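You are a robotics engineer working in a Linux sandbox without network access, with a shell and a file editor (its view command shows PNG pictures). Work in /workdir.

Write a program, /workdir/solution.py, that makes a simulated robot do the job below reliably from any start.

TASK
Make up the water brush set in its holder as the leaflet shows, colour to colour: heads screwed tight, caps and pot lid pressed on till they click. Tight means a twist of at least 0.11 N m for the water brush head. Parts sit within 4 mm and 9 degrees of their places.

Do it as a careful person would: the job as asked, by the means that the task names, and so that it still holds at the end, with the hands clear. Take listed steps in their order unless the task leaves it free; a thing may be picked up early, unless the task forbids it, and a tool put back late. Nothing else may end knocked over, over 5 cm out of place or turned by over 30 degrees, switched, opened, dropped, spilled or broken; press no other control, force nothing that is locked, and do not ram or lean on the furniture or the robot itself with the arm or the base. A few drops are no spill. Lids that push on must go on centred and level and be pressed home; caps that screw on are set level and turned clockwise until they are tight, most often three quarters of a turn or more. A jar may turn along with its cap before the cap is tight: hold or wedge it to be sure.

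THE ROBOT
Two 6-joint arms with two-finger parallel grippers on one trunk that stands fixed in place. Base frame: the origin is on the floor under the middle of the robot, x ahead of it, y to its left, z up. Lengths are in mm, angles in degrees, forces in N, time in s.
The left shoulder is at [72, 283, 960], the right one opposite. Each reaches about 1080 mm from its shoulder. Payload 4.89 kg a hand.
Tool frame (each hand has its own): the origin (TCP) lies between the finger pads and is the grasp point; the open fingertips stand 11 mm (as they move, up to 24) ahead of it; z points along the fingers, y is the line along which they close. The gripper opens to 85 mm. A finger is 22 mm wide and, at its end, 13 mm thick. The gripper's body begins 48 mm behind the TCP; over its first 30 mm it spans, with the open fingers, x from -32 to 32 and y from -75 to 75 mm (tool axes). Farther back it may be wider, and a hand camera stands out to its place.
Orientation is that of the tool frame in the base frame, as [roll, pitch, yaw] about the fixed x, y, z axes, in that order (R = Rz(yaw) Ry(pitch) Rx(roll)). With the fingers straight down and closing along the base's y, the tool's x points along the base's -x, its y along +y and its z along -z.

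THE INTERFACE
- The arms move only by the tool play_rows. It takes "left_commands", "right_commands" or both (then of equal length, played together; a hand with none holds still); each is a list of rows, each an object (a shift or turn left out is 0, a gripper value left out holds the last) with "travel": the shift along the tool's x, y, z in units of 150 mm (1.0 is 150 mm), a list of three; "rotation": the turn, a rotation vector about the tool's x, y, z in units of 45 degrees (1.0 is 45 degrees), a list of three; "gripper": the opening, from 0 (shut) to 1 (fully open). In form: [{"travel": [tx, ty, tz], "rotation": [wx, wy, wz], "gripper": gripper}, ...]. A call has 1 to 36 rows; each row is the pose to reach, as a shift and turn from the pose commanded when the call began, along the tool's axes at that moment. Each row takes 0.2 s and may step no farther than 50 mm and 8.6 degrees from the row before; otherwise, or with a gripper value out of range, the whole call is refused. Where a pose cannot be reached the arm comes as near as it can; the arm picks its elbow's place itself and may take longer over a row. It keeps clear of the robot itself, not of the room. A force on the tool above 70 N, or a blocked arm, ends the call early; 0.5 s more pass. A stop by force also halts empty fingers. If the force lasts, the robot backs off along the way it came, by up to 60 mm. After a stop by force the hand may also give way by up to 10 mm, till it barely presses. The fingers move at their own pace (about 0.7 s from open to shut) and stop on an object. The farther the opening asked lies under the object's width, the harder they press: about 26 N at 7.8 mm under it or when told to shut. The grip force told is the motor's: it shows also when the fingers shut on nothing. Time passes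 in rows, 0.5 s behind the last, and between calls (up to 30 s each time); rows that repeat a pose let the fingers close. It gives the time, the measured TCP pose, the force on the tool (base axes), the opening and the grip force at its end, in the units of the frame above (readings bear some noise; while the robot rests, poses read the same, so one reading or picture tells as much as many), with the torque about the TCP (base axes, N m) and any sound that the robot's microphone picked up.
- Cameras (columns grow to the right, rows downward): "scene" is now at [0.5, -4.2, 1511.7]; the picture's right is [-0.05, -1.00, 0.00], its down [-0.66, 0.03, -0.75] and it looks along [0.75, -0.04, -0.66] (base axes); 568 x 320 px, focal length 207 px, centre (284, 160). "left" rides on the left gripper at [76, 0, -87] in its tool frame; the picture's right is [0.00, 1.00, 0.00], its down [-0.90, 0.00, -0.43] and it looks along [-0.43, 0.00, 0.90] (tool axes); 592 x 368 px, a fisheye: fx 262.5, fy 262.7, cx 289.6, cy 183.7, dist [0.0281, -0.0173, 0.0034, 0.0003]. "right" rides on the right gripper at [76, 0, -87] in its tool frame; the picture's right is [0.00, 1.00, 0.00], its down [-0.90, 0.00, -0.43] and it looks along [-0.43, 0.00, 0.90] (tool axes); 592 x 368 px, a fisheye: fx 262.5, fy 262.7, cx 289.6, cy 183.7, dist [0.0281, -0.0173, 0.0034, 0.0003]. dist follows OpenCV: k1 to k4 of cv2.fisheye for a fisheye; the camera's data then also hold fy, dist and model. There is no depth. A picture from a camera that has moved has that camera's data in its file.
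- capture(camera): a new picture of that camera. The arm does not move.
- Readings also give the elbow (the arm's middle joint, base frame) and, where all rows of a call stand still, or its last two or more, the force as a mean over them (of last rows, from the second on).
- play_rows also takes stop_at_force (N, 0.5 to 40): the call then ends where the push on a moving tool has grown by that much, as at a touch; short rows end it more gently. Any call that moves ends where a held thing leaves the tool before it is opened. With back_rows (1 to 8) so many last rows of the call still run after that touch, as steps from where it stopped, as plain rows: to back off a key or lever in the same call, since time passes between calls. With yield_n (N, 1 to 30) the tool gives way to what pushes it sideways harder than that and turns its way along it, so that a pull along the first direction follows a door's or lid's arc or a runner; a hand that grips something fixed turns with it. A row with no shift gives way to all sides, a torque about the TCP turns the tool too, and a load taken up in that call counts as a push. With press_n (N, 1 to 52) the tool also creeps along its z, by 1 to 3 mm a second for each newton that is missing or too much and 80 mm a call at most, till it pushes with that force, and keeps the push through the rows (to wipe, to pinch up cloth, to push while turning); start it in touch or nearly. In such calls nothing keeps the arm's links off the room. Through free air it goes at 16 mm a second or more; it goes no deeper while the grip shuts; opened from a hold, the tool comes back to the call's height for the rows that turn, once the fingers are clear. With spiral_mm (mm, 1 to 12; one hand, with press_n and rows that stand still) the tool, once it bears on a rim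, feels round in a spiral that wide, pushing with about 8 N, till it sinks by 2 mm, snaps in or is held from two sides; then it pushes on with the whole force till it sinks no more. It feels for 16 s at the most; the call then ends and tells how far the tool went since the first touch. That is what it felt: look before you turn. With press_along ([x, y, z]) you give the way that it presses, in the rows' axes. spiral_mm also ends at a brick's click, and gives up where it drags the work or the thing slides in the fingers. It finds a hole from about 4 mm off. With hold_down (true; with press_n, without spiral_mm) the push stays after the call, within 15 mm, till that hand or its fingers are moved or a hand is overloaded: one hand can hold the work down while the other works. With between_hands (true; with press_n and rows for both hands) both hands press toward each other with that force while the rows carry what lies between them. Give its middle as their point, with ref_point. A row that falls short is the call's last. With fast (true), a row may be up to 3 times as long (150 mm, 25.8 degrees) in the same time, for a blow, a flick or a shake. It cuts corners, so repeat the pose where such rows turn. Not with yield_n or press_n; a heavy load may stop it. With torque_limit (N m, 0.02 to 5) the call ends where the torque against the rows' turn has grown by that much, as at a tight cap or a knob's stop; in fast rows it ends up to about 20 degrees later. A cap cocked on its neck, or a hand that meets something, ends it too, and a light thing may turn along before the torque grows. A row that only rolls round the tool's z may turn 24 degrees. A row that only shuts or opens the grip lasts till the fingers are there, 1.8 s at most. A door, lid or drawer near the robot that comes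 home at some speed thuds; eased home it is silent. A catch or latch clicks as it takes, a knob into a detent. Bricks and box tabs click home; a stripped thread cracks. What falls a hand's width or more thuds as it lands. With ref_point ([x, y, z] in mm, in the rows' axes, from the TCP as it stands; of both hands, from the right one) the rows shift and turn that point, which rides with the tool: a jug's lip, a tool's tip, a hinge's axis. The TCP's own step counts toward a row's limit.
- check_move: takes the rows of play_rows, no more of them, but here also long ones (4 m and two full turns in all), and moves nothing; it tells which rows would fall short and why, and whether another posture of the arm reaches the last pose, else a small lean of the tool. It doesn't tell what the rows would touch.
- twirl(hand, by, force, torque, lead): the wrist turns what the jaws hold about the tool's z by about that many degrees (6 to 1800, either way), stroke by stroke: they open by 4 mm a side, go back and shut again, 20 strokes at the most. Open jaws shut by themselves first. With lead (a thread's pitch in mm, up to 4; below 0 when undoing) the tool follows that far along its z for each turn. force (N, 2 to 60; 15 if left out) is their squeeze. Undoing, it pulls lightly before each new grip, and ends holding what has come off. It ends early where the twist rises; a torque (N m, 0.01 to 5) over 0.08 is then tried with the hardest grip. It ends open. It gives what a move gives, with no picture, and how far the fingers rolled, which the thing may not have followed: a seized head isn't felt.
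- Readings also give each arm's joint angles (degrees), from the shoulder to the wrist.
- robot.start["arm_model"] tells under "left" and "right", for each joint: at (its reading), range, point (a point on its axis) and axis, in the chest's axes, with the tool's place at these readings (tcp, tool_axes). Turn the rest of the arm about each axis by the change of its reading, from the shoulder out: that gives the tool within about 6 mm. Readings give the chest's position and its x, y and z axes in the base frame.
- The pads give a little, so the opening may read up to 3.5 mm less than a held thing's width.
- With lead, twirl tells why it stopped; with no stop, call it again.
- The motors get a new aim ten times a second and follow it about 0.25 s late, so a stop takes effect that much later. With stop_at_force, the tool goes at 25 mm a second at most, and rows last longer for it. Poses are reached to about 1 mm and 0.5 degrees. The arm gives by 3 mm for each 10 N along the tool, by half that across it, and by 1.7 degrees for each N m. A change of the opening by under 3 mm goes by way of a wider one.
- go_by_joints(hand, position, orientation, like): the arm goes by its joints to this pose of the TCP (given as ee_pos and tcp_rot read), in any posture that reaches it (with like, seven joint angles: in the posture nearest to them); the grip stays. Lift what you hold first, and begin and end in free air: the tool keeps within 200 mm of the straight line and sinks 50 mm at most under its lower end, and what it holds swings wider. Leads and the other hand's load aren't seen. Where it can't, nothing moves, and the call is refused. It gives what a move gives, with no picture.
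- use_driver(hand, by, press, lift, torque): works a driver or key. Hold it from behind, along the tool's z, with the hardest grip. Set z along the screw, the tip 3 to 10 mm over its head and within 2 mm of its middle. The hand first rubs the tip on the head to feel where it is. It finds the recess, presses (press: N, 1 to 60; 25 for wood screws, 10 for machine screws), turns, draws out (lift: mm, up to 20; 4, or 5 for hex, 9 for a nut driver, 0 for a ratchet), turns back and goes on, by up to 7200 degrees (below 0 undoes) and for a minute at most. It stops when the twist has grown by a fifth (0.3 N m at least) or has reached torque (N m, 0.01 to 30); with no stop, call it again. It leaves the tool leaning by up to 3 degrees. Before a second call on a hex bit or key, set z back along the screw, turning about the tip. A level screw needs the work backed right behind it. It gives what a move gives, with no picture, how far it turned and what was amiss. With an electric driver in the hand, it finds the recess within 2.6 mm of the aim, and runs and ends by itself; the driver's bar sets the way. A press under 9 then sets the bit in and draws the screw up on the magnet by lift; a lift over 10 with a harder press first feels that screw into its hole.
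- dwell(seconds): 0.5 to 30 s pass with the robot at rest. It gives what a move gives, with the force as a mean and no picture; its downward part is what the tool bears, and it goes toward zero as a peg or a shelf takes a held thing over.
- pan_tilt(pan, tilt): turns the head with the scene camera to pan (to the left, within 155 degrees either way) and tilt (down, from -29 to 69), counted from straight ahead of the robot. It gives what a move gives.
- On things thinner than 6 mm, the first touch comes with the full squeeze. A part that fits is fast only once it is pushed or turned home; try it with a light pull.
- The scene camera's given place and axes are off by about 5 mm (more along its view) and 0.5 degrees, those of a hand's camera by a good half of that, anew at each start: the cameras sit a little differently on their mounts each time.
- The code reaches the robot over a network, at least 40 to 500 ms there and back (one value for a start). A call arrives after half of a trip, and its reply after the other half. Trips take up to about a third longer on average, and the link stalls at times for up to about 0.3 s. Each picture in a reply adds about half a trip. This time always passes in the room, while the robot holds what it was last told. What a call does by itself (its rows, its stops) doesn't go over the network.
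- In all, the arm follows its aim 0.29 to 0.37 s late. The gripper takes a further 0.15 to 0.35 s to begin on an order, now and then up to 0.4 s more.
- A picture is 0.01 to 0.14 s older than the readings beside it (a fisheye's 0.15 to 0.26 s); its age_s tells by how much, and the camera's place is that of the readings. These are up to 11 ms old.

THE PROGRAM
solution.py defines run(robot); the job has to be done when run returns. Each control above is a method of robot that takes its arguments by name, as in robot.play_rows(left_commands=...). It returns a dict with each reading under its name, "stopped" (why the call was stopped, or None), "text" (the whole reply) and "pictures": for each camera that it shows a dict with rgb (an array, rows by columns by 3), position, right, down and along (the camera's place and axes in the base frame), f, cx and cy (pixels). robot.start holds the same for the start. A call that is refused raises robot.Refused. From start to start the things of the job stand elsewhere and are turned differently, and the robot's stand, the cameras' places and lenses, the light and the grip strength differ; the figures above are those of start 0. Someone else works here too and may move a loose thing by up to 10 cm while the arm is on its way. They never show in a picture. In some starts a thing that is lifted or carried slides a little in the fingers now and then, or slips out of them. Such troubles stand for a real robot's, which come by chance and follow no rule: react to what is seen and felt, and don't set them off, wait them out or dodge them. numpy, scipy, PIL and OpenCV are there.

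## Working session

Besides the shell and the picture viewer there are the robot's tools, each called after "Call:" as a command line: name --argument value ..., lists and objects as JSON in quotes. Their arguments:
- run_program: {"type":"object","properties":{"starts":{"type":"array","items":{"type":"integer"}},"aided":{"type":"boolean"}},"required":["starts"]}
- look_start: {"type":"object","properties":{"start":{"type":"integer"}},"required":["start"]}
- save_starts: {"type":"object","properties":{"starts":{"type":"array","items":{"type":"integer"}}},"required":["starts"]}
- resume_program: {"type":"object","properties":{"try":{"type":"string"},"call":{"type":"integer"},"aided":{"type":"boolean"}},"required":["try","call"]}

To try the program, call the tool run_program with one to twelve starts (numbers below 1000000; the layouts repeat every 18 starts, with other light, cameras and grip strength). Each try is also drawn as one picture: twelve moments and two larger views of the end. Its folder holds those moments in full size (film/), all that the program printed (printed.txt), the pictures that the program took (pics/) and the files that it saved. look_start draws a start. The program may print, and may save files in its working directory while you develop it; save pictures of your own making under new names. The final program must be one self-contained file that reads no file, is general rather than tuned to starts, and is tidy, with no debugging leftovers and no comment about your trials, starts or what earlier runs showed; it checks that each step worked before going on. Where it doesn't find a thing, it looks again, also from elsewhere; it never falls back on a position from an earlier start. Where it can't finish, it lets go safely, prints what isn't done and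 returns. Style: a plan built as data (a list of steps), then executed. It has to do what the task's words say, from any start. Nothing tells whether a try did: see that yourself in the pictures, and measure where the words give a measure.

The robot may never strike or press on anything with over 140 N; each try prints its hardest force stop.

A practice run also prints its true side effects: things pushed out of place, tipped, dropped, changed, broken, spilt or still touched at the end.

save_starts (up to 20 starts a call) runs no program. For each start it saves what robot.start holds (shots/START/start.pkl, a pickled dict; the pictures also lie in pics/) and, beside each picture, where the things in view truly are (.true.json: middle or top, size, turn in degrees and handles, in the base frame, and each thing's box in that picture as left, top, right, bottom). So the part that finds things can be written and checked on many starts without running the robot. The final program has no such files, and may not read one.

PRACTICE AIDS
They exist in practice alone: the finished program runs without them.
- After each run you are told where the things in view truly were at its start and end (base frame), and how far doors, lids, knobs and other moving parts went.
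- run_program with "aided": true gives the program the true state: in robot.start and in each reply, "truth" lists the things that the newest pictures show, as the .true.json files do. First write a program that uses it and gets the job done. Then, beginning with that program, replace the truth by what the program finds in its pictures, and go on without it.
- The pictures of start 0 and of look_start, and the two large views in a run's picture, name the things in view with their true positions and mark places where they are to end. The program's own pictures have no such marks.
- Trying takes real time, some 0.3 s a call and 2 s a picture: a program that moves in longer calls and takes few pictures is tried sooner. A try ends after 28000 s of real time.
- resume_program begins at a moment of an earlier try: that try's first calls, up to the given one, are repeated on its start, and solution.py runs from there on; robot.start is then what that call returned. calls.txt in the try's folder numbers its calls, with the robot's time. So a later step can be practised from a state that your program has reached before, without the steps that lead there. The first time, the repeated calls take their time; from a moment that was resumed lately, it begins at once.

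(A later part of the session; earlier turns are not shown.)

```bash
cd /workdir; wc -l src/*.py; cat src/a_core.py src/b_shapes.py
```

```text
  252 src/a_core.py
   98 src/b_shapes.py
  199 src/c_vision.py
  240 src/d_find.py
  200 src/e_bench.py
  218 src/f_handle.py
  280 src/g_steps.py
   83 src/h_dev.py
 1570 total
"""Makes up the water brush set: barrels, heads, caps, pot and lid, in the leaflet's order.

Lengths are in mm, angles in degrees, forces in N and torques in N m. A pose is a 4 x 4 matrix.
A part's own z runs from its foot to its top.
"""
from dataclasses import dataclass
from functools import cached_property, lru_cache
from itertools import product

import cv2
import numpy as np
from scipy import ndimage
from scipy.spatial.distance import cdist
from scipy.spatial.transform import Rotation


class Setback(Exception):
    """A step did not work; it may work after a fresh look."""


# ---------------------------------------------------------------- geometry

X, Y, Z = np.eye(3)
DOWN = np.diag([-1.0, 1.0, -1.0])


def vec(*values):
    return np.array(values, float)


def unit(v):
    return v / np.maximum(np.linalg.norm(v, axis=-1, keepdims=True), 1e-9)


def turn(axis_angle):
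    return cv2.Rodrigues(np.radians(axis_angle))[0]


def turn_of(rotation):
    return Rotation.from_matrix(rotation).as_rotvec(degrees=True)


def pose(position=(0, 0, 0), rotation=np.eye(3)):
    matrix = np.eye(4)
    matrix[:3, :3], matrix[:3, 3] = rotation, position
    return matrix


def inverse(p):
    return pose(-p[:3, :3].T @ p[:3, 3], p[:3, :3].T)


def carry(p, points):
    """The points of a frame at pose p, in the outer frame."""
    return np.asarray(points, float) @ p[:3, :3].T + p[:3, 3]


def shifted(p, offset):
    return pose(p[:3, 3] + offset, p[:3, :3])


def swung(p, centre, angle):
    """Pose p turned about the vertical through centre."""
    rotation = turn(angle * Z)
    return pose(centre - rotation @ centre, rotation) @ p


def bearing(v):
    return np.degrees(np.arctan2(v[1], v[0]))


def toward(heading):
    return vec(np.cos(np.radians(heading)), np.sin(np.radians(heading)), 0)


def attitude(heading, lean, camera_up=False):
    """Fingers down, then leant to point towards heading; they close on a level line."""
    return turn(heading * Z) @ turn(-lean * Y) @ DOWN @ turn(180.0 * camera_up * Z)


def lean_and_twist(rotation):
    axis = np.cross(-Z, rotation[:, 2])
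    lean = unit(axis) * np.degrees(np.arctan2(np.linalg.norm(axis), -rotation[2, 2]))
    return lean, bearing((turn(-lean) @ rotation @ DOWN)[:, 0])


def box_corners(low, high):
    return np.array(list(product(*zip(low, high))), float)


# ---------------------------------------------------------------- the hands

FULL_GAP = 85.0
PAD_HALF_WIDTH = 11.0
PALM_BOX = ((-19, -38, -98), (19, 38, -60))
BODY_BOXES = [((-32, -38, -98), (32, 38, -48)), ((-38, -38, -200), (38, 38, -98)),
              ((-56, -19, -121), (-30, 19, -80)), ((38, -13, -124), (97, 13, -80)),
              ((-62, -62, -305), (62, 62, -200))]


def fingertip(gap):
    """How far the fingertips stand ahead of the TCP at this opening."""
    return np.sqrt(57.15 ** 2 - (gap / 2 - 6) ** 2) - 33


def finger_boxes(gap):
    """Both fingers as boxes (low corner, high corner) in the tool frame."""
    half, tip = gap / 2, fingertip(gap)
    finger = [((-11, half, tip - 38), (11, half + 7, tip)),
              ((-10, half + 7, tip - 38), (10, half + 13, tip - 6)),
              ((-10, half + 13, tip - 38), (10, half + 19, tip - 17)),
              ((-10, half + 19, tip - 38), (10, half + 25, tip - 28)),
              ((-13, half, tip - 56), (13, half + 16, tip - 36)),
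              ((-11, half + 16, tip - 56), (11, half + 33, tip - 38)),
              ((-19, min(half, 8), -80), (19, half + 14, tip - 56)),
              ((-13, 60, -92), (13, 76, -34))]
    return finger + [((low[0], -high[1], low[2]), (high[0], -low[1], high[2])) for low, high in finger]


@lru_cache(None)
def hand_skin(gap):
    """Points all over the hand's surface, closer together near the fingertips."""
    points = []
    for low, high in finger_boxes(gap) + BODY_BOXES:
        pitch = 4.0 if high[2] > -33 else 9.0 if high[2] > -150 else 30.0
        grid = np.array(list(product(*(np.linspace(a, b, int((b - a) / pitch) + 2)
                                       for a, b in zip(low, high)))))
        points.append(grid[(np.isclose(grid, low) | np.isclose(grid, high)).any(1)])
    return np.vstack(points)


def pinch(point, heading, lean, width, camera_up=False):
    """The tool pose that puts the lowest edge of the pads on either side of point."""
    corner = attitude(heading, lean) @ vec(PAD_HALF_WIDTH, 0, fingertip(width))
    return pose(point - corner, attitude(heading, lean, camera_up))


class Arm:
    """One arm: its readings, its reach and its moves."""

    MAX_ROWS, ROW_TURN = 36, 7.5
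    MAX_ROLL, ELBOW_SPARE, WRIST_SPARE = 168.0, 8.0, 25.0

    def __init__(self, robot, name):
        self.robot, self.name, self.reply = robot, name, robot.start
        self.sounds = ""
        model = robot.start["arm_model"][name]
        chest = vec(*robot.start["chest position"])
        point, axis = np.array(model["point"]) + chest, np.array(model["axis"])
        tcp, across = model["tcp"] + chest, axis[1]
        wrist = point[5] + (tcp - point[5]) @ axis[5] * axis[5]
        self.root = vec(*point[0, :2], point[1, 2])
        self.sideways = (wrist - point[0]) @ across
        self.hand_length = np.linalg.norm(tcp - wrist)
        self.wrist_length = np.linalg.norm(wrist - point[5])
        self.span = sum(np.linalg.norm(np.cross(point[b] - point[a], across))
                        for a, b in ((1, 3), (3, 4)))
        self.rest = pose(self.root + vec(500, 0, 40), DOWN)

    def reading(self, what):
        return self.reply[f"{self.name}_{what}"]

    @property
    def pose(self):
        rotation = Rotation.from_euler("xyz", self.reading("tcp_rot"), degrees=True)
        return pose(self.reading("ee_pos"), rotation.as_matrix())

    @property
    def gap(self):
        return self.reading("finger_gap")

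    def posture(self, p):
        """The arm's bearing, its spare reach, its wrist's bend and its roll at tool pose p."""
        wrist = p[:3, 3] - self.hand_length * p[:3, 2] - self.root
        angle = bearing(wrist) - np.degrees(np.arcsin(self.sideways / np.hypot(*wrist[:2])))
        link = np.cross(p[:3, 2], toward(angle + 90))
        bend = np.degrees(np.arcsin(min(np.linalg.norm(link), 1)))
        link = unit(link)
        joint = wrist - self.wrist_length * link
        spare = self.span - np.hypot(joint @ toward(angle), joint[2])
        roll = np.degrees(np.arctan2(np.cross(p[:3, 0], link) @ p[:3, 2], -link @ p[:3, 0]))
        return angle, spare, bend, roll

    def reaches(self, *poses):
        return all(spare > self.ELBOW_SPARE and bend > self.WRIST_SPARE and abs(roll) < self.MAX_ROLL
                   for _, spare, bend, roll in map(self.posture, poses))

    def within_reach(self, p, spare=ELBOW_SPARE / 2):
        """Pose p, drawn in towards the shoulder as far as needed."""
        for _ in range(200):
            if self.posture(p)[1] > spare:
                break
            p = shifted(p, -2 * toward(bearing(p[:3, 3] - self.root)))
        return p

    def line(self, start, goal, step):
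        """Poses from start to goal, rolling the way that the wrist's range allows."""
        (lean0, twist0), (lean1, twist1) = lean_and_twist(start[:3, :3]), lean_and_twist(goal[:3, :3])
        before, after = self.posture(start), self.posture(goal)
        wanted = after[0] - before[0] - after[3] + before[3]
        twist = wanted + (twist1 - twist0 - wanted + 180) % 360 - 180
        travel = goal[:3, 3] - start[:3, 3]
        swing = np.linalg.norm(lean1 - lean0) + abs(twist)
        count = int(max(np.linalg.norm(travel) / step, swing / self.ROW_TURN)) + 1
        paces = np.ones(count) if count < 3 else np.r_[0.5, np.ones(count - 1), 0.5]
        return [pose(start[:3, 3] + t * travel,
                     turn(lean0 + t * (lean1 - lean0)) @ turn((twist0 + t * twist) * Z) @ DOWN)
                for t in np.cumsum(paces) / paces.sum()]

    def note(self, reply):
        """Keeps a reply's readings. Tells whether the call ended at a limit that was set for it."""
        self.reply = reply
        self.sounds += f" {reply.get('heard', '')}"
        if reply["stopped"] and "asked" not in reply["stopped"]:
            raise Setback(f"the {self.name} arm {reply['stopped']}")
        return bool(reply["stopped"])

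    def play(self, poses, gap=None, **limits):
        """Runs through the poses. Tells whether one of the limits ended the move."""
        for first in range(0, len(poses), self.MAX_ROWS):
            here = inverse(self.pose)
            rows = [{"travel": (step[:3, 3] / 150).tolist(), "rotation": (turn_of(step[:3, :3]) / 45).tolist()}
                    for step in (here @ p for p in poses[first:first + self.MAX_ROWS])]
            if gap is not None:
                rows[0]["gripper"] = gap / FULL_GAP
            if self.note(self.robot.play_rows(**{f"{self.name}_commands": rows}, **limits)):
                return True
        return False

    def move(self, goal, step=40.0, settle=0):
        self.play(self.line(self.pose, goal, step) + [goal] * settle)

    def rise(self, height, settle=0):
        self.move(self.within_reach(shifted(self.pose, height * Z)), 15.0, settle)

    def trim(self, goal, point, tolerance=0.3):
        """Repeats a small move until this point of the tool frame is where goal puts it."""
        for _ in range(4):
            miss = carry(self.pose, point) - carry(goal, point)
            if np.linalg.norm(miss * (1, 1, 0.6)) < tolerance:
                return
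            self.move(goal, step=10.0)

    def feel(self, goal, force, step):
        """Moves towards goal until something pushes back. Tells whether something did."""
        return self.play(self.line(self.pose, goal, step), stop_at_force=force)

    def grip(self, gap):
        self.note(self.robot.play_rows(**{f"{self.name}_commands": [{"gripper": min(gap / FULL_GAP, 1.0)}] * 2}))

    def wait(self):
        self.note(self.robot.dwell(seconds=0.5))


# ---------------------------------------------------------------- the things of the set

COLOURS = ("blue", "green", "red")

# Mixes of red, green and blue in which a surface stands out from all that may lie behind it.
CONTRAST = {"blue": vec(-0.5, -0.5, 1), "green": vec(-1, 1.3, -0.3), "red": vec(0.8, -1.3, 0.5),
            "yellow": vec(0.3, 0.7, -1), "dark": vec(-0.5, -0.5, -0.5)}
SPOKES = np.array([toward(heading)[:2] for heading in range(5, 360, 10)])


def solid(profile, core=(0, 0), centre=(0, 0)):
    """Points on a convex body: circles (height, radius) drawn out round a core rectangle."""
    return np.vstack([np.c_[radius * SPOKES + np.sign(SPOKES) * core + centre, np.full(len(SPOKES), height)]
                      for height, radius in profile])


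@dataclass(frozen=True, eq=False)
class Kind:
    """The shape of a part: a body in the part's colour and, on some, a pale tip."""
    name: str
    width: float
    depth: float
    body: np.ndarray
    tip: np.ndarray = None

    @property
    def solids(self):
        return [self.body] if self.tip is None else [self.body, self.tip]

    @cached_property
    def skin(self):
        """Points all along the surface."""
        rings = np.vstack(self.solids).reshape(-1, len(SPOKES), 3)[:, ::3]
        return np.vstack([np.linspace(a, b, int((b - a)[0, 2] / 4) + 2).reshape(-1, 3) for a, b in zip(rings, rings[1:])])

    @property
    def body_length(self):
        return self.body[:, 2].max()

    @property
    def length(self):
        return self.solids[-1][:, 2].max()


BARREL = Kind("barrel", 17.0, 12.0, solid([(0, 1.5), (3, 4), (74, 4), (78, 1.5)], core=(2, 4.5)),
              solid([(78, 4.5), (86, 4.5)]))
HEAD = Kind("head", 15.3, 15.3, solid([(0, 7.6), (15, 7.6)]), solid([(15, 5.5), (47, 3)]))
CAP = Kind("cap", 15.3, 15.3, solid([(0, 7.65), (35, 7.65), (39, 6.6), (41, 4.5)]))
POT = Kind("pot", 44.0, 44.0, solid([(0, 22), (42, 22)]))
LID = Kind("lid", 50.6, 50.6, solid([(0, 25.5), (10, 25.5), (11, 24.5)]))
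POT_MOUTH = solid([(42, 19.1)])

# The holder's frame lies in its top, in the middle socket; x points away from the labels.
HOLDER_HEIGHT, SOCKET_DEPTH = 36.0, 28.0
SOCKETS = [vec(0, y, -SOCKET_DEPTH) for y in (45, 0, -45)]
RECESS = vec(-2.1, -109.7, -14)
LABELS = [solid([(0, 0)], core=(8, 15), centre=(-24.5, socket[1])) for socket in SOCKETS]
HOLES = [solid([(0, 0)], core=(6.6, 9.2), centre=socket[:2]) for socket in SOCKETS] + \
        [solid([(0, 22.8)], centre=RECESS[:2])]
HOLDER_SOLIDS = [box_corners((-38.5, -148, -36), (30, 72, 0)), box_corners((-16, -171, -36), (8, 95, -27))]

BOARD_TOP = 8.0
BOARD = box_corners((-40, -62.5, 0), (40, 62.5, BOARD_TOP))
PEGS = [solid([(15, 3)], centre=at) for at in product((-22.5, 22.5), (-44, 0, 44))]


@dataclass(eq=False)
class Part:
    kind: Kind
    colour: str
    pose: np.ndarray = None
    placed: bool = False
    fast: bool = False

    def __str__(self):
        return f"{self.colour} {self.kind.name}"

    @property
    def middle(self):
        return carry(self.pose, self.kind.body_length / 2 * Z)

    @property
    def upright(self):
        return self.pose[2, 2] > 0.9

    @property
    def patches(self):
        """What marks the part out in a picture, as (convex body, contrast) pairs."""
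        if self.kind is POT:
            return [(POT_MOUTH, "dark")]
        sunk = SOCKET_DEPTH if self.kind is BARREL and self.placed else 0
        return [(np.maximum(self.kind.body, (-np.inf, -np.inf, sunk)), self.colour)]

    @property
    def solids(self):
        return [carry(self.pose, points) for points in self.kind.solids]
```

```bash
cd /workdir; cat src/c_vision.py src/d_find.py
```

```text
# ---------------------------------------------------------------- pictures

CAMERA_MOUNT = pose((76.3, 0, -86.5), turn(-25.5 * Y) @ turn(90 * Z))
BATCH = 30000


def disc(radius):
    return cv2.getStructuringElement(cv2.MORPH_ELLIPSE, (2 * radius + 1,) * 2)


def rounded_out(tint):
    """The tint with the hollows of its small blobs filled, as where a tip hides a collar."""
    filled = tint.copy()
    for blob in cv2.findContours(np.uint8(tint > 0.4), cv2.RETR_EXTERNAL, cv2.CHAIN_APPROX_SIMPLE)[0]:
        hull = cv2.convexHull(blob)
        if 20 < cv2.contourArea(hull) < 1200:
            cv2.fillConvexPoly(filled, hull, 1)
    return filled


class Camera:
    """A hand's camera. Its mount is measured on the holder."""

    def __init__(self):
        self.mount = CAMERA_MOUNT


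class View:
    """A picture from a hand's camera, with the hand's pose."""

    def __init__(self, camera, picture, tool, gap):
        self.camera, self.lens, self.tool = camera, picture, tool
        self.rgb = cv2.GaussianBlur(picture["rgb"].astype(np.float32), (0, 0), 0.6)
        self.clear = self.unobstructed(gap)
        self.shade = {colour: np.float16(rounded_out(tint)) for colour, tint in self.tints().items()}

    @property
    def pose(self):
        return self.tool @ self.camera.mount

    def tints(self):
        """For each colour of the set, how clearly each pixel has it, from 0 to 1."""
        shown = self.rgb[self.clear > 0]
        white = np.median(shown[shown.sum(1) >= np.median(shown.sum(1))], 0) + 1
        balanced = self.rgb * white.mean() / white
        red, green, blue = np.moveaxis(balanced / (balanced.sum(2, keepdims=True) + 20), 2, 0)
        excess = {"blue": blue - np.maximum(red, green) - 0.05, "green": green - np.maximum(red, blue) - 0.02,
                  "red": red - 1.7 * green + 0.7 * np.minimum(blue, red) - 0.17,
                  "yellow": np.minimum(red, green) - blue - 0.18}
        return {colour: np.clip(amount / 0.1, 0, 1) for colour, amount in excess.items()}

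    def unobstructed(self, gap):
        """A mask of the pixels that show neither the hand nor the rim of the lens."""
        mask = np.zeros(self.rgb.shape[:2], np.uint8)
        cv2.circle(mask, (int(self.lens["cx"]), int(self.lens["cy"])), int(1.1 * self.lens["f"]), 1, -1)
        mask[[0, -1]] = 0
        for box in finger_boxes(gap) + [PALM_BOX]:
            corners = self.project(carry(self.tool, box_corners(*box)))
            cv2.fillConvexPoly(mask, cv2.convexHull(corners.round().astype(np.int32)), 0)
        return cv2.erode(mask, disc(3)).astype(np.float32)

    def compare_with_table(self, table_points):
        """Adds layers that tell how much lighter than the table a pixel is, and how unlike it."""
        pixels = self.project(table_points)
        shown = sample(self.rgb, pixels)[sample(self.clear, pixels) > 0.5]
        ratio = np.log((self.rgb + 12) / (np.median(shown if len(shown) > 200 else self.rgb.reshape(-1, 3), 0) + 12))
        light = ratio.mean(2)
        cast = np.linalg.norm(ratio - light[..., None], axis=2)
        foreign = np.clip(np.maximum(cast / 0.08 - 1, -light / 0.3 - 2.7), 0, 1)
        self.shade.update(light=np.float16(light), foreign=np.float16(foreign))

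    def project(self, points):
        x, y, z = np.moveaxis(carry(inverse(self.pose), points), -1, 0)
        radius = np.hypot(x, y) + 1e-9
        angle = np.minimum(np.arctan2(radius, z), 1.5)
        scale = angle * np.polyval([*self.lens["dist"][::-1], 1], angle ** 2) / radius
        return np.stack([self.lens["f"] * scale * x + self.lens["cx"],
                         self.lens["fy"] * scale * y + self.lens["cy"]], -1)

    def ray(self, pixel):
        lens = self.lens
        matrix = np.array([[lens["f"], 0, lens["cx"]], [0, lens["fy"], lens["cy"]], [0, 0, 1]])
        flat = cv2.fisheye.undistortPoints(vec([pixel]), matrix, vec(*lens["dist"]))
        return self.pose[:3, :3] @ np.r_[flat.ravel(), 1]


def sample(image, pixels):
    """The image's values at these pixels; 0 outside of it."""
    flat = pixels.reshape(-1, 2).astype(np.float32)
    padded = np.resize(flat, (len(flat) // 512 + 1, 512, 2))
    values = cv2.remap(image, padded, None, cv2.INTER_LINEAR)
    return values.reshape(-1, *image.shape[2:])[:len(flat)].reshape(pixels.shape[:-1] + image.shape[2:])


def consensus(views, colours, points):
    """How far the views that see these points agree that they have these colours; near views count more."""
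    flat = points.reshape(-1, 3)
    total, weights = np.zeros((len(flat), len(colours)), np.float32), np.full((len(flat), 1), 2e-6, np.float32)
    for view in views:
        layers = np.dstack([view.shade[colour] for colour in colours]).astype(np.float32)
        for batch in (slice(first, first + BATCH) for first in range(0, len(flat), BATCH)):
            pixels = view.project(flat[batch])
            weight = (sample(view.clear, pixels) / ((flat[batch] - view.pose[:3, 3]) ** 2).sum(1))[:, None]
            total[batch] += weight * sample(layers, pixels)
            weights[batch] += weight
    total /= weights
    return total.reshape(*points.shape[:-1], -1)


def outline(view, points):
    """Points along a convex body's outline, their pixels, and the outward normals there."""
    local = carry(inverse(view.pose), points)
    if local[:, 2].min() < 20:
        return None
    hull = cv2.convexHull(np.float32(1000 * local[:, :2] / local[:, 2:]), returnPoints=False).ravel()
    corners = points[np.r_[hull, hull[0]]]
    run = np.r_[0, np.cumsum(np.linalg.norm(np.diff(view.project(corners), axis=0), axis=1))]
    marks = np.linspace(0, run[-1], int(np.clip(run[-1] / 3, 16, 100)), endpoint=False) + 0.1
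    at, ahead = (np.stack([np.interp(marks + lead, run, c) for c in corners.T], 1) for lead in (0, 0.05))
    pixels = view.project(at)
    tangents = unit(view.project(ahead) - pixels)
    return at, pixels, tangents[:, ::-1] * (1, -1)


def find_edges(view, points, contrast, reach):
    """Looks for a body's outline within reach pixels of where it is expected.

    Gives the outline points in plain view, how their pixels move outward per mm, and how far
    out the edge lies (NaN where there is none)."""
    traced = outline(view, points)
    if traced is None:
        return np.empty((0, 3)), np.empty((0, 3)), np.empty(0)
    at, pixels, normals = traced
    steps = np.arange(-reach - 2.5, reach + 2.6, 0.5)
    lines = pixels[:, None] + normals[:, None] * steps[:, None]
    rgb, steps = sample(view.rgb, lines), steps[1:-1]
    change = rgb[:, :-2] - rgb[:, 2:]
    fall = change @ CONTRAST[contrast]
    window = (fall * (1 - 0.04 * np.abs(steps)))[:, 4:-4].argmax(1)[:, None] + np.arange(9)
    fall, change = np.take_along_axis(fall, window, 1), np.take_along_axis(change, window[..., None], 1)
    mass = (change * change[:, 2:7].sum(1, keepdims=True)).sum(2)
    mass = np.maximum(mass - 0.5 * mass.max(1, keepdims=True), 0) + 1e-6
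    miss = (mass * steps[window]).sum(1) / mass.sum(1)
    miss[fall[:, 4] < np.maximum(6, 0.9 * fall.max(1))] = np.nan
    slope = ((view.project(at[:, None] + 0.1 * np.eye(3)) - pixels[:, None]) * normals[:, None]).sum(2) / 0.1
    visible = sample(view.clear, lines[:, 4:-4]).min(1) > 0.5
    return at[visible], slope[visible], miss[visible]


FREE, SLIDING = (8, 8, 8, 8, 8, 8), (8, 8, 0.01, 0.01, 0.01, 8)


def screw(twist, centre):
    """The motion that turns by twist[3:] about centre and shifts by twist[:3]."""
    rotation = turn(twist[3:])
    return pose(centre - rotation @ centre + twist[:3], rotation)


def leverage(points, slope, centre):
    return np.c_[slope, np.radians(np.cross(points - centre, slope))]


def fit(patches, where, views, play, axes=np.eye(3), cameras=(), reaches=(7, 5, 4, 3, 2, 2)):
    """Moves a thing until the outlines of its patches lie on the edges in the views.

    play holds how far it may be expected to shift along and turn about the axes. The mounts of
    the cameras that are listed are adjusted too. Gives the pose and the share of the outlines
    that matches, or None for the share if too little of them is in view."""
    sizes = [6] * (1 + len(cameras)) + [len({contrast for _, contrast in patches})]
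    swell_of = {contrast: sum(sizes[:-1]) + i for i, contrast in enumerate(sorted({c for _, c in patches}))}
    stiffness = 1 / np.r_[play, [4, 4, 4, 0.6, 0.6, 0.6] * len(cameras), [0.15] * sizes[-1]] ** 2
    total, middle = np.zeros(sum(sizes)), np.vstack([points for points, _ in patches]).mean(0)
    for reach in reaches:
        centre, rows, misses = carry(where, middle), [], []
        for view, (points, contrast) in product(views, patches):
            at, slope, miss = find_edges(view, carry(where, points), contrast, reach)
            row = np.zeros((len(at), len(total)))
            row[:, :6] = leverage(at @ axes, slope @ axes, centre @ axes)
            if view.camera in cameras:
                first = 6 + 6 * cameras.index(view.camera)
                row[:, first:first + 6] = -leverage(carry(inverse(view.pose), at), slope @ view.pose[:3, :3], 0)
            row[:, swell_of[contrast]] = 1
            rows.append(row)
            misses.append(miss - total[swell_of[contrast]])
        rows, misses = np.vstack(rows), np.concatenate(misses)
        if len(misses) < 6:
            return where, None
        seen = np.isfinite(misses)
        rows, gaps, step = rows[seen], misses[seen], np.zeros(len(total))
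        for scale in (reach / 2, reach / 3, reach / 4):
            weighted = rows.T / (1 + ((gaps - rows @ step) / scale) ** 2)
            step = np.linalg.solve(weighted @ rows + np.diag(stiffness), weighted @ gaps - stiffness * total)
        total += step
        where = screw(np.r_[axes @ step[:3], axes @ step[3:6]], centre) @ where
        for i, camera in enumerate(cameras):
            camera.mount = camera.mount @ screw(step[6 + 6 * i:12 + 6 * i], np.zeros(3))
    return where, np.exp(-(gaps - rows @ step) ** 2).sum() / len(misses)


# ---------------------------------------------------------------- finding things

@dataclass
class Holder:
    pose: np.ndarray
    colours: tuple

    @property
    def patches(self):
        return list(zip(LABELS, self.colours)) + [(hole, "dark") for hole in HOLES]


def spot_holder(view):
    """Finds the row of three labels; their spacing tells how far away it is."""
    middles = np.array([label.mean(0) for label in LABELS])
    on_label = [(x, y, 0) for x, y in product((-4, 4), (-10, 0, 10))]
    beside = [(0, -22.5, 0), (0, 22.5, 0), (14, -10, 0), (14, 10, 0), (-13, 0, 0)]
    probes = (middles - middles[1])[:, None] + (on_label + beside)
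    tints = np.dstack([view.tints()[colour] for colour in COLOURS])
    blobs = [cv2.connectedComponentsWithStats(np.uint8(tint > 0.5)) for tint in cv2.split(tints)]
    rays = [view.ray(centre) for _, _, stats, centres in blobs
            for centre in centres[1:][stats[1:, cv2.CC_STAT_AREA] > 25]]
    spots = np.array([view.pose[:3, 3] - ray * drop / min(ray[2], -0.1)
                      for ray in rays for drop in np.geomspace(170, 520, 45)])
    best_score, holder = 0.5, None
    for rotation in (turn(yaw * Z) for yaw in range(-40, 41, 5) if rays):
        seen = sample(tints, view.project(spots[:, None, None] + probes @ rotation.T))
        inside, outside = seen[:, :, :len(on_label)].mean(2), seen[:, :, len(on_label):].max(3).mean((1, 2))
        order = inside.argmax(2)
        scores = (inside.max(2).mean(1) - outside) * (np.sort(order) == (0, 1, 2)).all(1)
        best = scores.argmax()
        if scores[best] > best_score:
            best_score = scores[best]
            holder = Holder(pose(spots[best], rotation) @ pose(-middles[1]), tuple(COLOURS[i] for i in order[best]))
    if holder:
        holder.pose, match = fit(holder.patches, holder.pose, [view], (20, 20, 20, 0.01, 0.01, 5))
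        if match and match > 0.5:
            return holder
    return None


def calibrate(holder, views):
    """Measures the holder's pose and the cameras' mounts together."""
    cameras = list(dict.fromkeys(view.camera for view in views))
    holder.pose, match = fit(holder.patches, holder.pose, views, (10, 10, 10, 0.01, 0.01, 3),
                             cameras=cameras, reaches=(9, 8, 6, 4, 3, 2, 2, 2))
    return match


def along(axis, middle, kind):
    """The pose of a part whose body has this middle and this axis, its wide side level."""
    side = unit(np.cross(axis, Z)) if abs(axis[2]) < 0.99 else Y
    return pose(middle - axis * kind.body_length / 2, np.c_[np.cross(side, axis), side, axis])


def tip_shows(kind, where, views):
    """From -1 to 1: how much less yellow than its sides the place of the part's pale tip is."""
    heights = np.linspace(kind.body_length + 3, (kind.body_length + kind.length) / 2 + 2, 4)
    middle, total, weights = carry(where, heights[:, None] * Z), 0, 1e-12
    for view in views:
        sight = middle[0] - view.pose[:3, 3]
        side = np.cross(where[:3, 2], unit(sight))
        pixels = view.project(middle + unit(side) * vec(0, -7, 7)[:, None, None])
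        on, left, right = np.log(sample(view.rgb, pixels) + 12) @ CONTRAST["blue"]
        weight = sample(view.clear, pixels).min() * (side @ side) ** 2 / (sight @ sight)
        total, weights = total + weight * np.clip(10 * on - 5 * (left + right), -1, 1).mean(), weights + weight
    return total / weights


def nearest_views(views, point, count=7):
    showing = [view for view in views if sample(view.clear, view.project(point[None]))[0] > 0.5]
    return sorted(showing, key=lambda view: np.linalg.norm(view.pose[:3, 3] - point))[:count]


def peaks(scores, points, apart, least, count=3):
    """Index pairs (shape, point) of the best scores, at points that lie apart."""
    found = []
    while len(found) < count and scores.size and scores.max() > least:
        found.append(np.unravel_index(scores.argmax(), scores.shape))
        scores = np.where(np.linalg.norm(points - points[found[-1][1]], axis=1) < apart, least, scores)
    return found


def resting(kind, where, support):
    """The pose nearest to where at which the part stands or lies flat on a support of this height."""
    middle, axis = carry(where, kind.body_length / 2 * Z), where[:3, 2]
    if axis[2] > 0.7:
        return pose((*middle[:2], support))
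    return along(unit(axis * (1, 1, 0)), vec(*middle[:2], support + kind.depth / 2), kind)


class Survey:
    """What a set of views tells about the table top round the holder."""

    PITCH, LOW, HIGH = 3.0, vec(-270, -360, 0), vec(120, 420, 78)
    LAYERS = COLOURS + ("yellow",)
    AXES = [Z] + [turn(yaw * Z) @ turn(tilt * Y) @ X for yaw in range(0, 180, 12) for tilt in (0, -20, 20, -45, 45)]
    FAIR_MATCH, GOOD_MATCH = 0.4, 0.65

    def __init__(self, holder, views):
        self.views, self.holder = views, holder
        self.origin = carry(holder.pose, -HOLDER_HEIGHT * Z) + self.LOW
        self.cubes = self.grid(self.PITCH, np.arange(0, self.HIGH[2], self.PITCH))
        self.agreed = dict(zip(self.LAYERS, np.moveaxis(consensus(views, self.LAYERS, self.cubes), -1, 0)))
        for colour in self.LAYERS:
            self.erase(colour, holder.pose, HOLDER_SOLIDS[0])
        apron = carry(holder.pose, [(x, y, -HOLDER_HEIGHT) for x in range(-180, -40, 5) for y in range(-220, 220, 5)])
        for view in views:
            view.compare_with_table(apron)
        self.board = self.locate_board()

    def grid(self, pitch, heights):
        steps = [np.arange(0, span, pitch) for span in (self.HIGH - self.LOW)[:2]]
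        return np.float32(self.origin) + np.stack(np.meshgrid(*map(np.float32, (*steps, heights)), indexing="ij"), -1)

    def level(self, layer, height, pitch):
        """The points of a level grid, and the views' consensus on a layer there."""
        points = self.grid(pitch, [height])[:, :, 0]
        return points, consensus(self.views, [layer], points)[..., 0]

    def erase(self, colour, where, body):
        cells = np.nonzero(self.agreed[colour] > 0.1)
        local = carry(inverse(where), self.cubes[cells])
        self.agreed[colour][cells] *= ((local < body.min(0) - 2) | (local > body.max(0) + 2)).any(1)

    def take_out(self, part, where=None):
        """Keeps a part's colour from being taken for another part's."""
        if part.kind is not POT:
            self.erase(part.colour, part.pose if where is None else where, part.kind.body)

    def colour_at(self, colour, points):
        cells = np.moveaxis(np.int32((points - self.origin) / self.PITCH + 0.5), -1, 0)
        flat = np.ravel_multi_index(tuple(cells), self.cubes.shape[:3], mode="clip")
        return self.agreed[colour].flat[flat] * (points[..., 2] > self.origin[2])

    def support_under(self, point):
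        """The height of the table, the peg board or the holder, whichever lies under the point."""
        for where, box in ((self.holder.pose, HOLDER_SOLIDS[0]), (self.board, BOARD)):
            if where is not None:
                local = carry(inverse(where), point)
                if ((local > box.min(0)) & (local < box.max(0)))[:2].all():
                    return where[2, 3] + box[:, 2].max()
        return self.origin[2]

    def colour_guesses(self, kind, colour):
        """Rival poses for each likely place: one with colour inside of the body and none around it."""
        smooth = ndimage.uniform_filter(self.agreed[colour], 3) * (self.cubes[..., 2] > self.origin[2] + 5)
        middles = self.cubes[(smooth > 0.2) & (smooth > 0.93 * ndimage.maximum_filter(smooth, 5))]
        length, radius, spokes = kind.body_length, kind.width / 2, solid([(0, 1)])[::6]
        heights = np.linspace(4, length - 4, int(length / 20) + 2)[:, None, None] * Z
        axes, scores = self.AXES if kind in (BARREL, CAP) else [Z], []
        for axis in axes:
            inside, around, ends = (
                self.colour_at(colour, middles[:, None, None] + carry(along(axis, 0, kind), probes)).mean(1)
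                for probes in (heights + (radius - 4) * spokes, heights + (radius + 6) * spokes,
                               vec([-5 * Z, (length + 5) * Z])))
            scores.append(inside.mean(1) - 0.4 * around.mean(1) - 0.2 * around.max(1) - 0.2 * ends.mean(1))
        for axis, middle in peaks(np.array(scores), middles, max(14, length / 2), 0.05, count=12):
            axis, middle = axes[axis], middles[middle]
            if kind is HEAD:
                views = nearest_views(self.views, middle)
                lying = [along(toward(heading), middle, kind) for heading in range(0, 360, 12)]
                yield [along(Z, middle, kind), max(lying, key=lambda p: tip_shows(kind, p, views))]
            else:
                yield [along(way, middle, kind) for way in (axis, -axis) if way[2] > -0.9]

    def pot_guesses(self):
        """The likely poses: a light ring round a darker inside."""
        radii = 1.5 * np.hypot(*np.mgrid[-15:16, -15:16])
        rim, inside = np.abs(radii - 20.7) < 1.3, np.abs(radii - 16) < 2
        for base in (0, BOARD_TOP, HOLDER_HEIGHT + RECESS[2], HOLDER_HEIGHT):
            points, light = self.level("light", base + POT.length, 1.5)
            scores = cv2.filter2D(light, -1, rim / rim.sum() - inside / inside.sum())
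            points = points.reshape(-1, 3)
            for _, best in peaks(scores.reshape(1, -1), points, 25, 0.05, count=4):
                yield [pose(points[best] - POT.length * Z)]

    def rate(self, part, where, match, views):
        """How well a fitted pose explains the views."""
        kind, score = part.kind, match or 0
        if kind.tip is not None:
            score *= 0.8 + 0.3 * tip_shows(kind, where, views) + 0.15 * (kind is HEAD) * where[2, 2]
        if kind is not POT:
            probes = solid([(height, kind.depth / 2 - 3) for height in np.linspace(3, kind.body_length - 3, 6)])
            score *= min(self.colour_at(part.colour, carry(where, probes)).mean() / 0.35, 1)
        return score

    def locate(self, part):
        """The pose at which the part matches the views best, or None. Flat on its support is likeliest."""
        kind, best = part.kind, (self.FAIR_MATCH, None)
        for rivals in self.pot_guesses() if kind is POT else self.colour_guesses(kind, part.colour):
            middle = carry(rivals[0], kind.body_length / 2 * Z)
            views = nearest_views(self.views, middle)
            for guess in rivals if len(views) > 1 else []:
                free, free_match = fit(part.patches, guess, views, FREE)
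                flat = resting(kind, free, self.support_under(carry(free, kind.body_length / 2 * Z)))
                flat, flat_match = fit(part.patches, flat, views, SLIDING, reaches=(4, 3, 2, 2))
                if DEBUG: print('     ', part, free[:3, 3], free[:3, 2], round(self.rate(part, free, free_match, views), 2), round(self.rate(part, flat, flat_match, views), 2))  #DEV
                best = max(best, (self.rate(part, free, free_match, views) - 0.15, free),
                           (self.rate(part, flat, flat_match, views), flat), key=lambda rival: rival[0])
            if best[0] > self.GOOD_MATCH:
                break
        self.score = best[0]  #DEV
        if best[1] is not None:
            self.take_out(part, best[1])
        return best[1]

    def locate_board(self):
        """The peg board is a dark oblong with a lighter surround."""
        points, light = self.level("light", BOARD_TOP, self.PITCH)
        offsets = self.PITCH * np.moveaxis(np.mgrid[-30:31, -30:31, 0:1], 0, -1)[:, :, 0]
        turns, scores = [turn(yaw * Z) for yaw in range(-90, 90, 6)], []
        for rotation in turns:
            beyond = (np.abs(offsets @ rotation) - BOARD.max(0))[..., :2].max(2)
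            inside, around = beyond < -2, np.abs(beyond - 6) < 4
            scores.append(cv2.filter2D(np.clip(light + 1, 0, 1), -1, around / around.sum() - inside / inside.sum(),
                                       borderType=cv2.BORDER_CONSTANT).ravel())
        points = points.reshape(-1, 3)
        for rotation, middle in peaks(np.array(scores), points, 40, 0.3):
            guess = pose(points[middle] - BOARD_TOP * Z, turns[rotation])
            where, match = fit([(BOARD, "dark")], guess, self.views, SLIDING)
            if match and match > self.FAIR_MATCH:
                return where
        return None

    def strangers(self, known):
        """The points covered by each larger thing on the table that is not among the known solids."""
        points, foreign = self.level("foreign", 14, self.PITCH)
        explained = np.zeros(foreign.shape, np.uint8)
        for body in known:
            cv2.fillConvexPoly(explained, cv2.convexHull(np.int32((body - self.origin)[:, 1::-1] / self.PITCH)), 1)
        mask = np.uint8(foreign > 0.55) & (1 - cv2.dilate(explained, disc(3)))
        mask[points[..., 0] > self.holder.pose[0, 3] + 30] = 0
        solid_part = cv2.dilate(cv2.morphologyEx(mask, cv2.MORPH_OPEN, disc(3)), disc(18))
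        count, labels, stats, _ = cv2.connectedComponentsWithStats(cv2.dilate(mask & solid_part, disc(4)))
        inland = (stats[:, cv2.CC_STAT_TOP] > 0) & (stats[:, cv2.CC_STAT_LEFT] > 0)
        blobs = [points[(labels == i) & (mask > 0)] for i in range(1, count) if inland[i]]
        return [blob for blob in blobs if len(blob) * self.PITCH ** 2 > 700]
```

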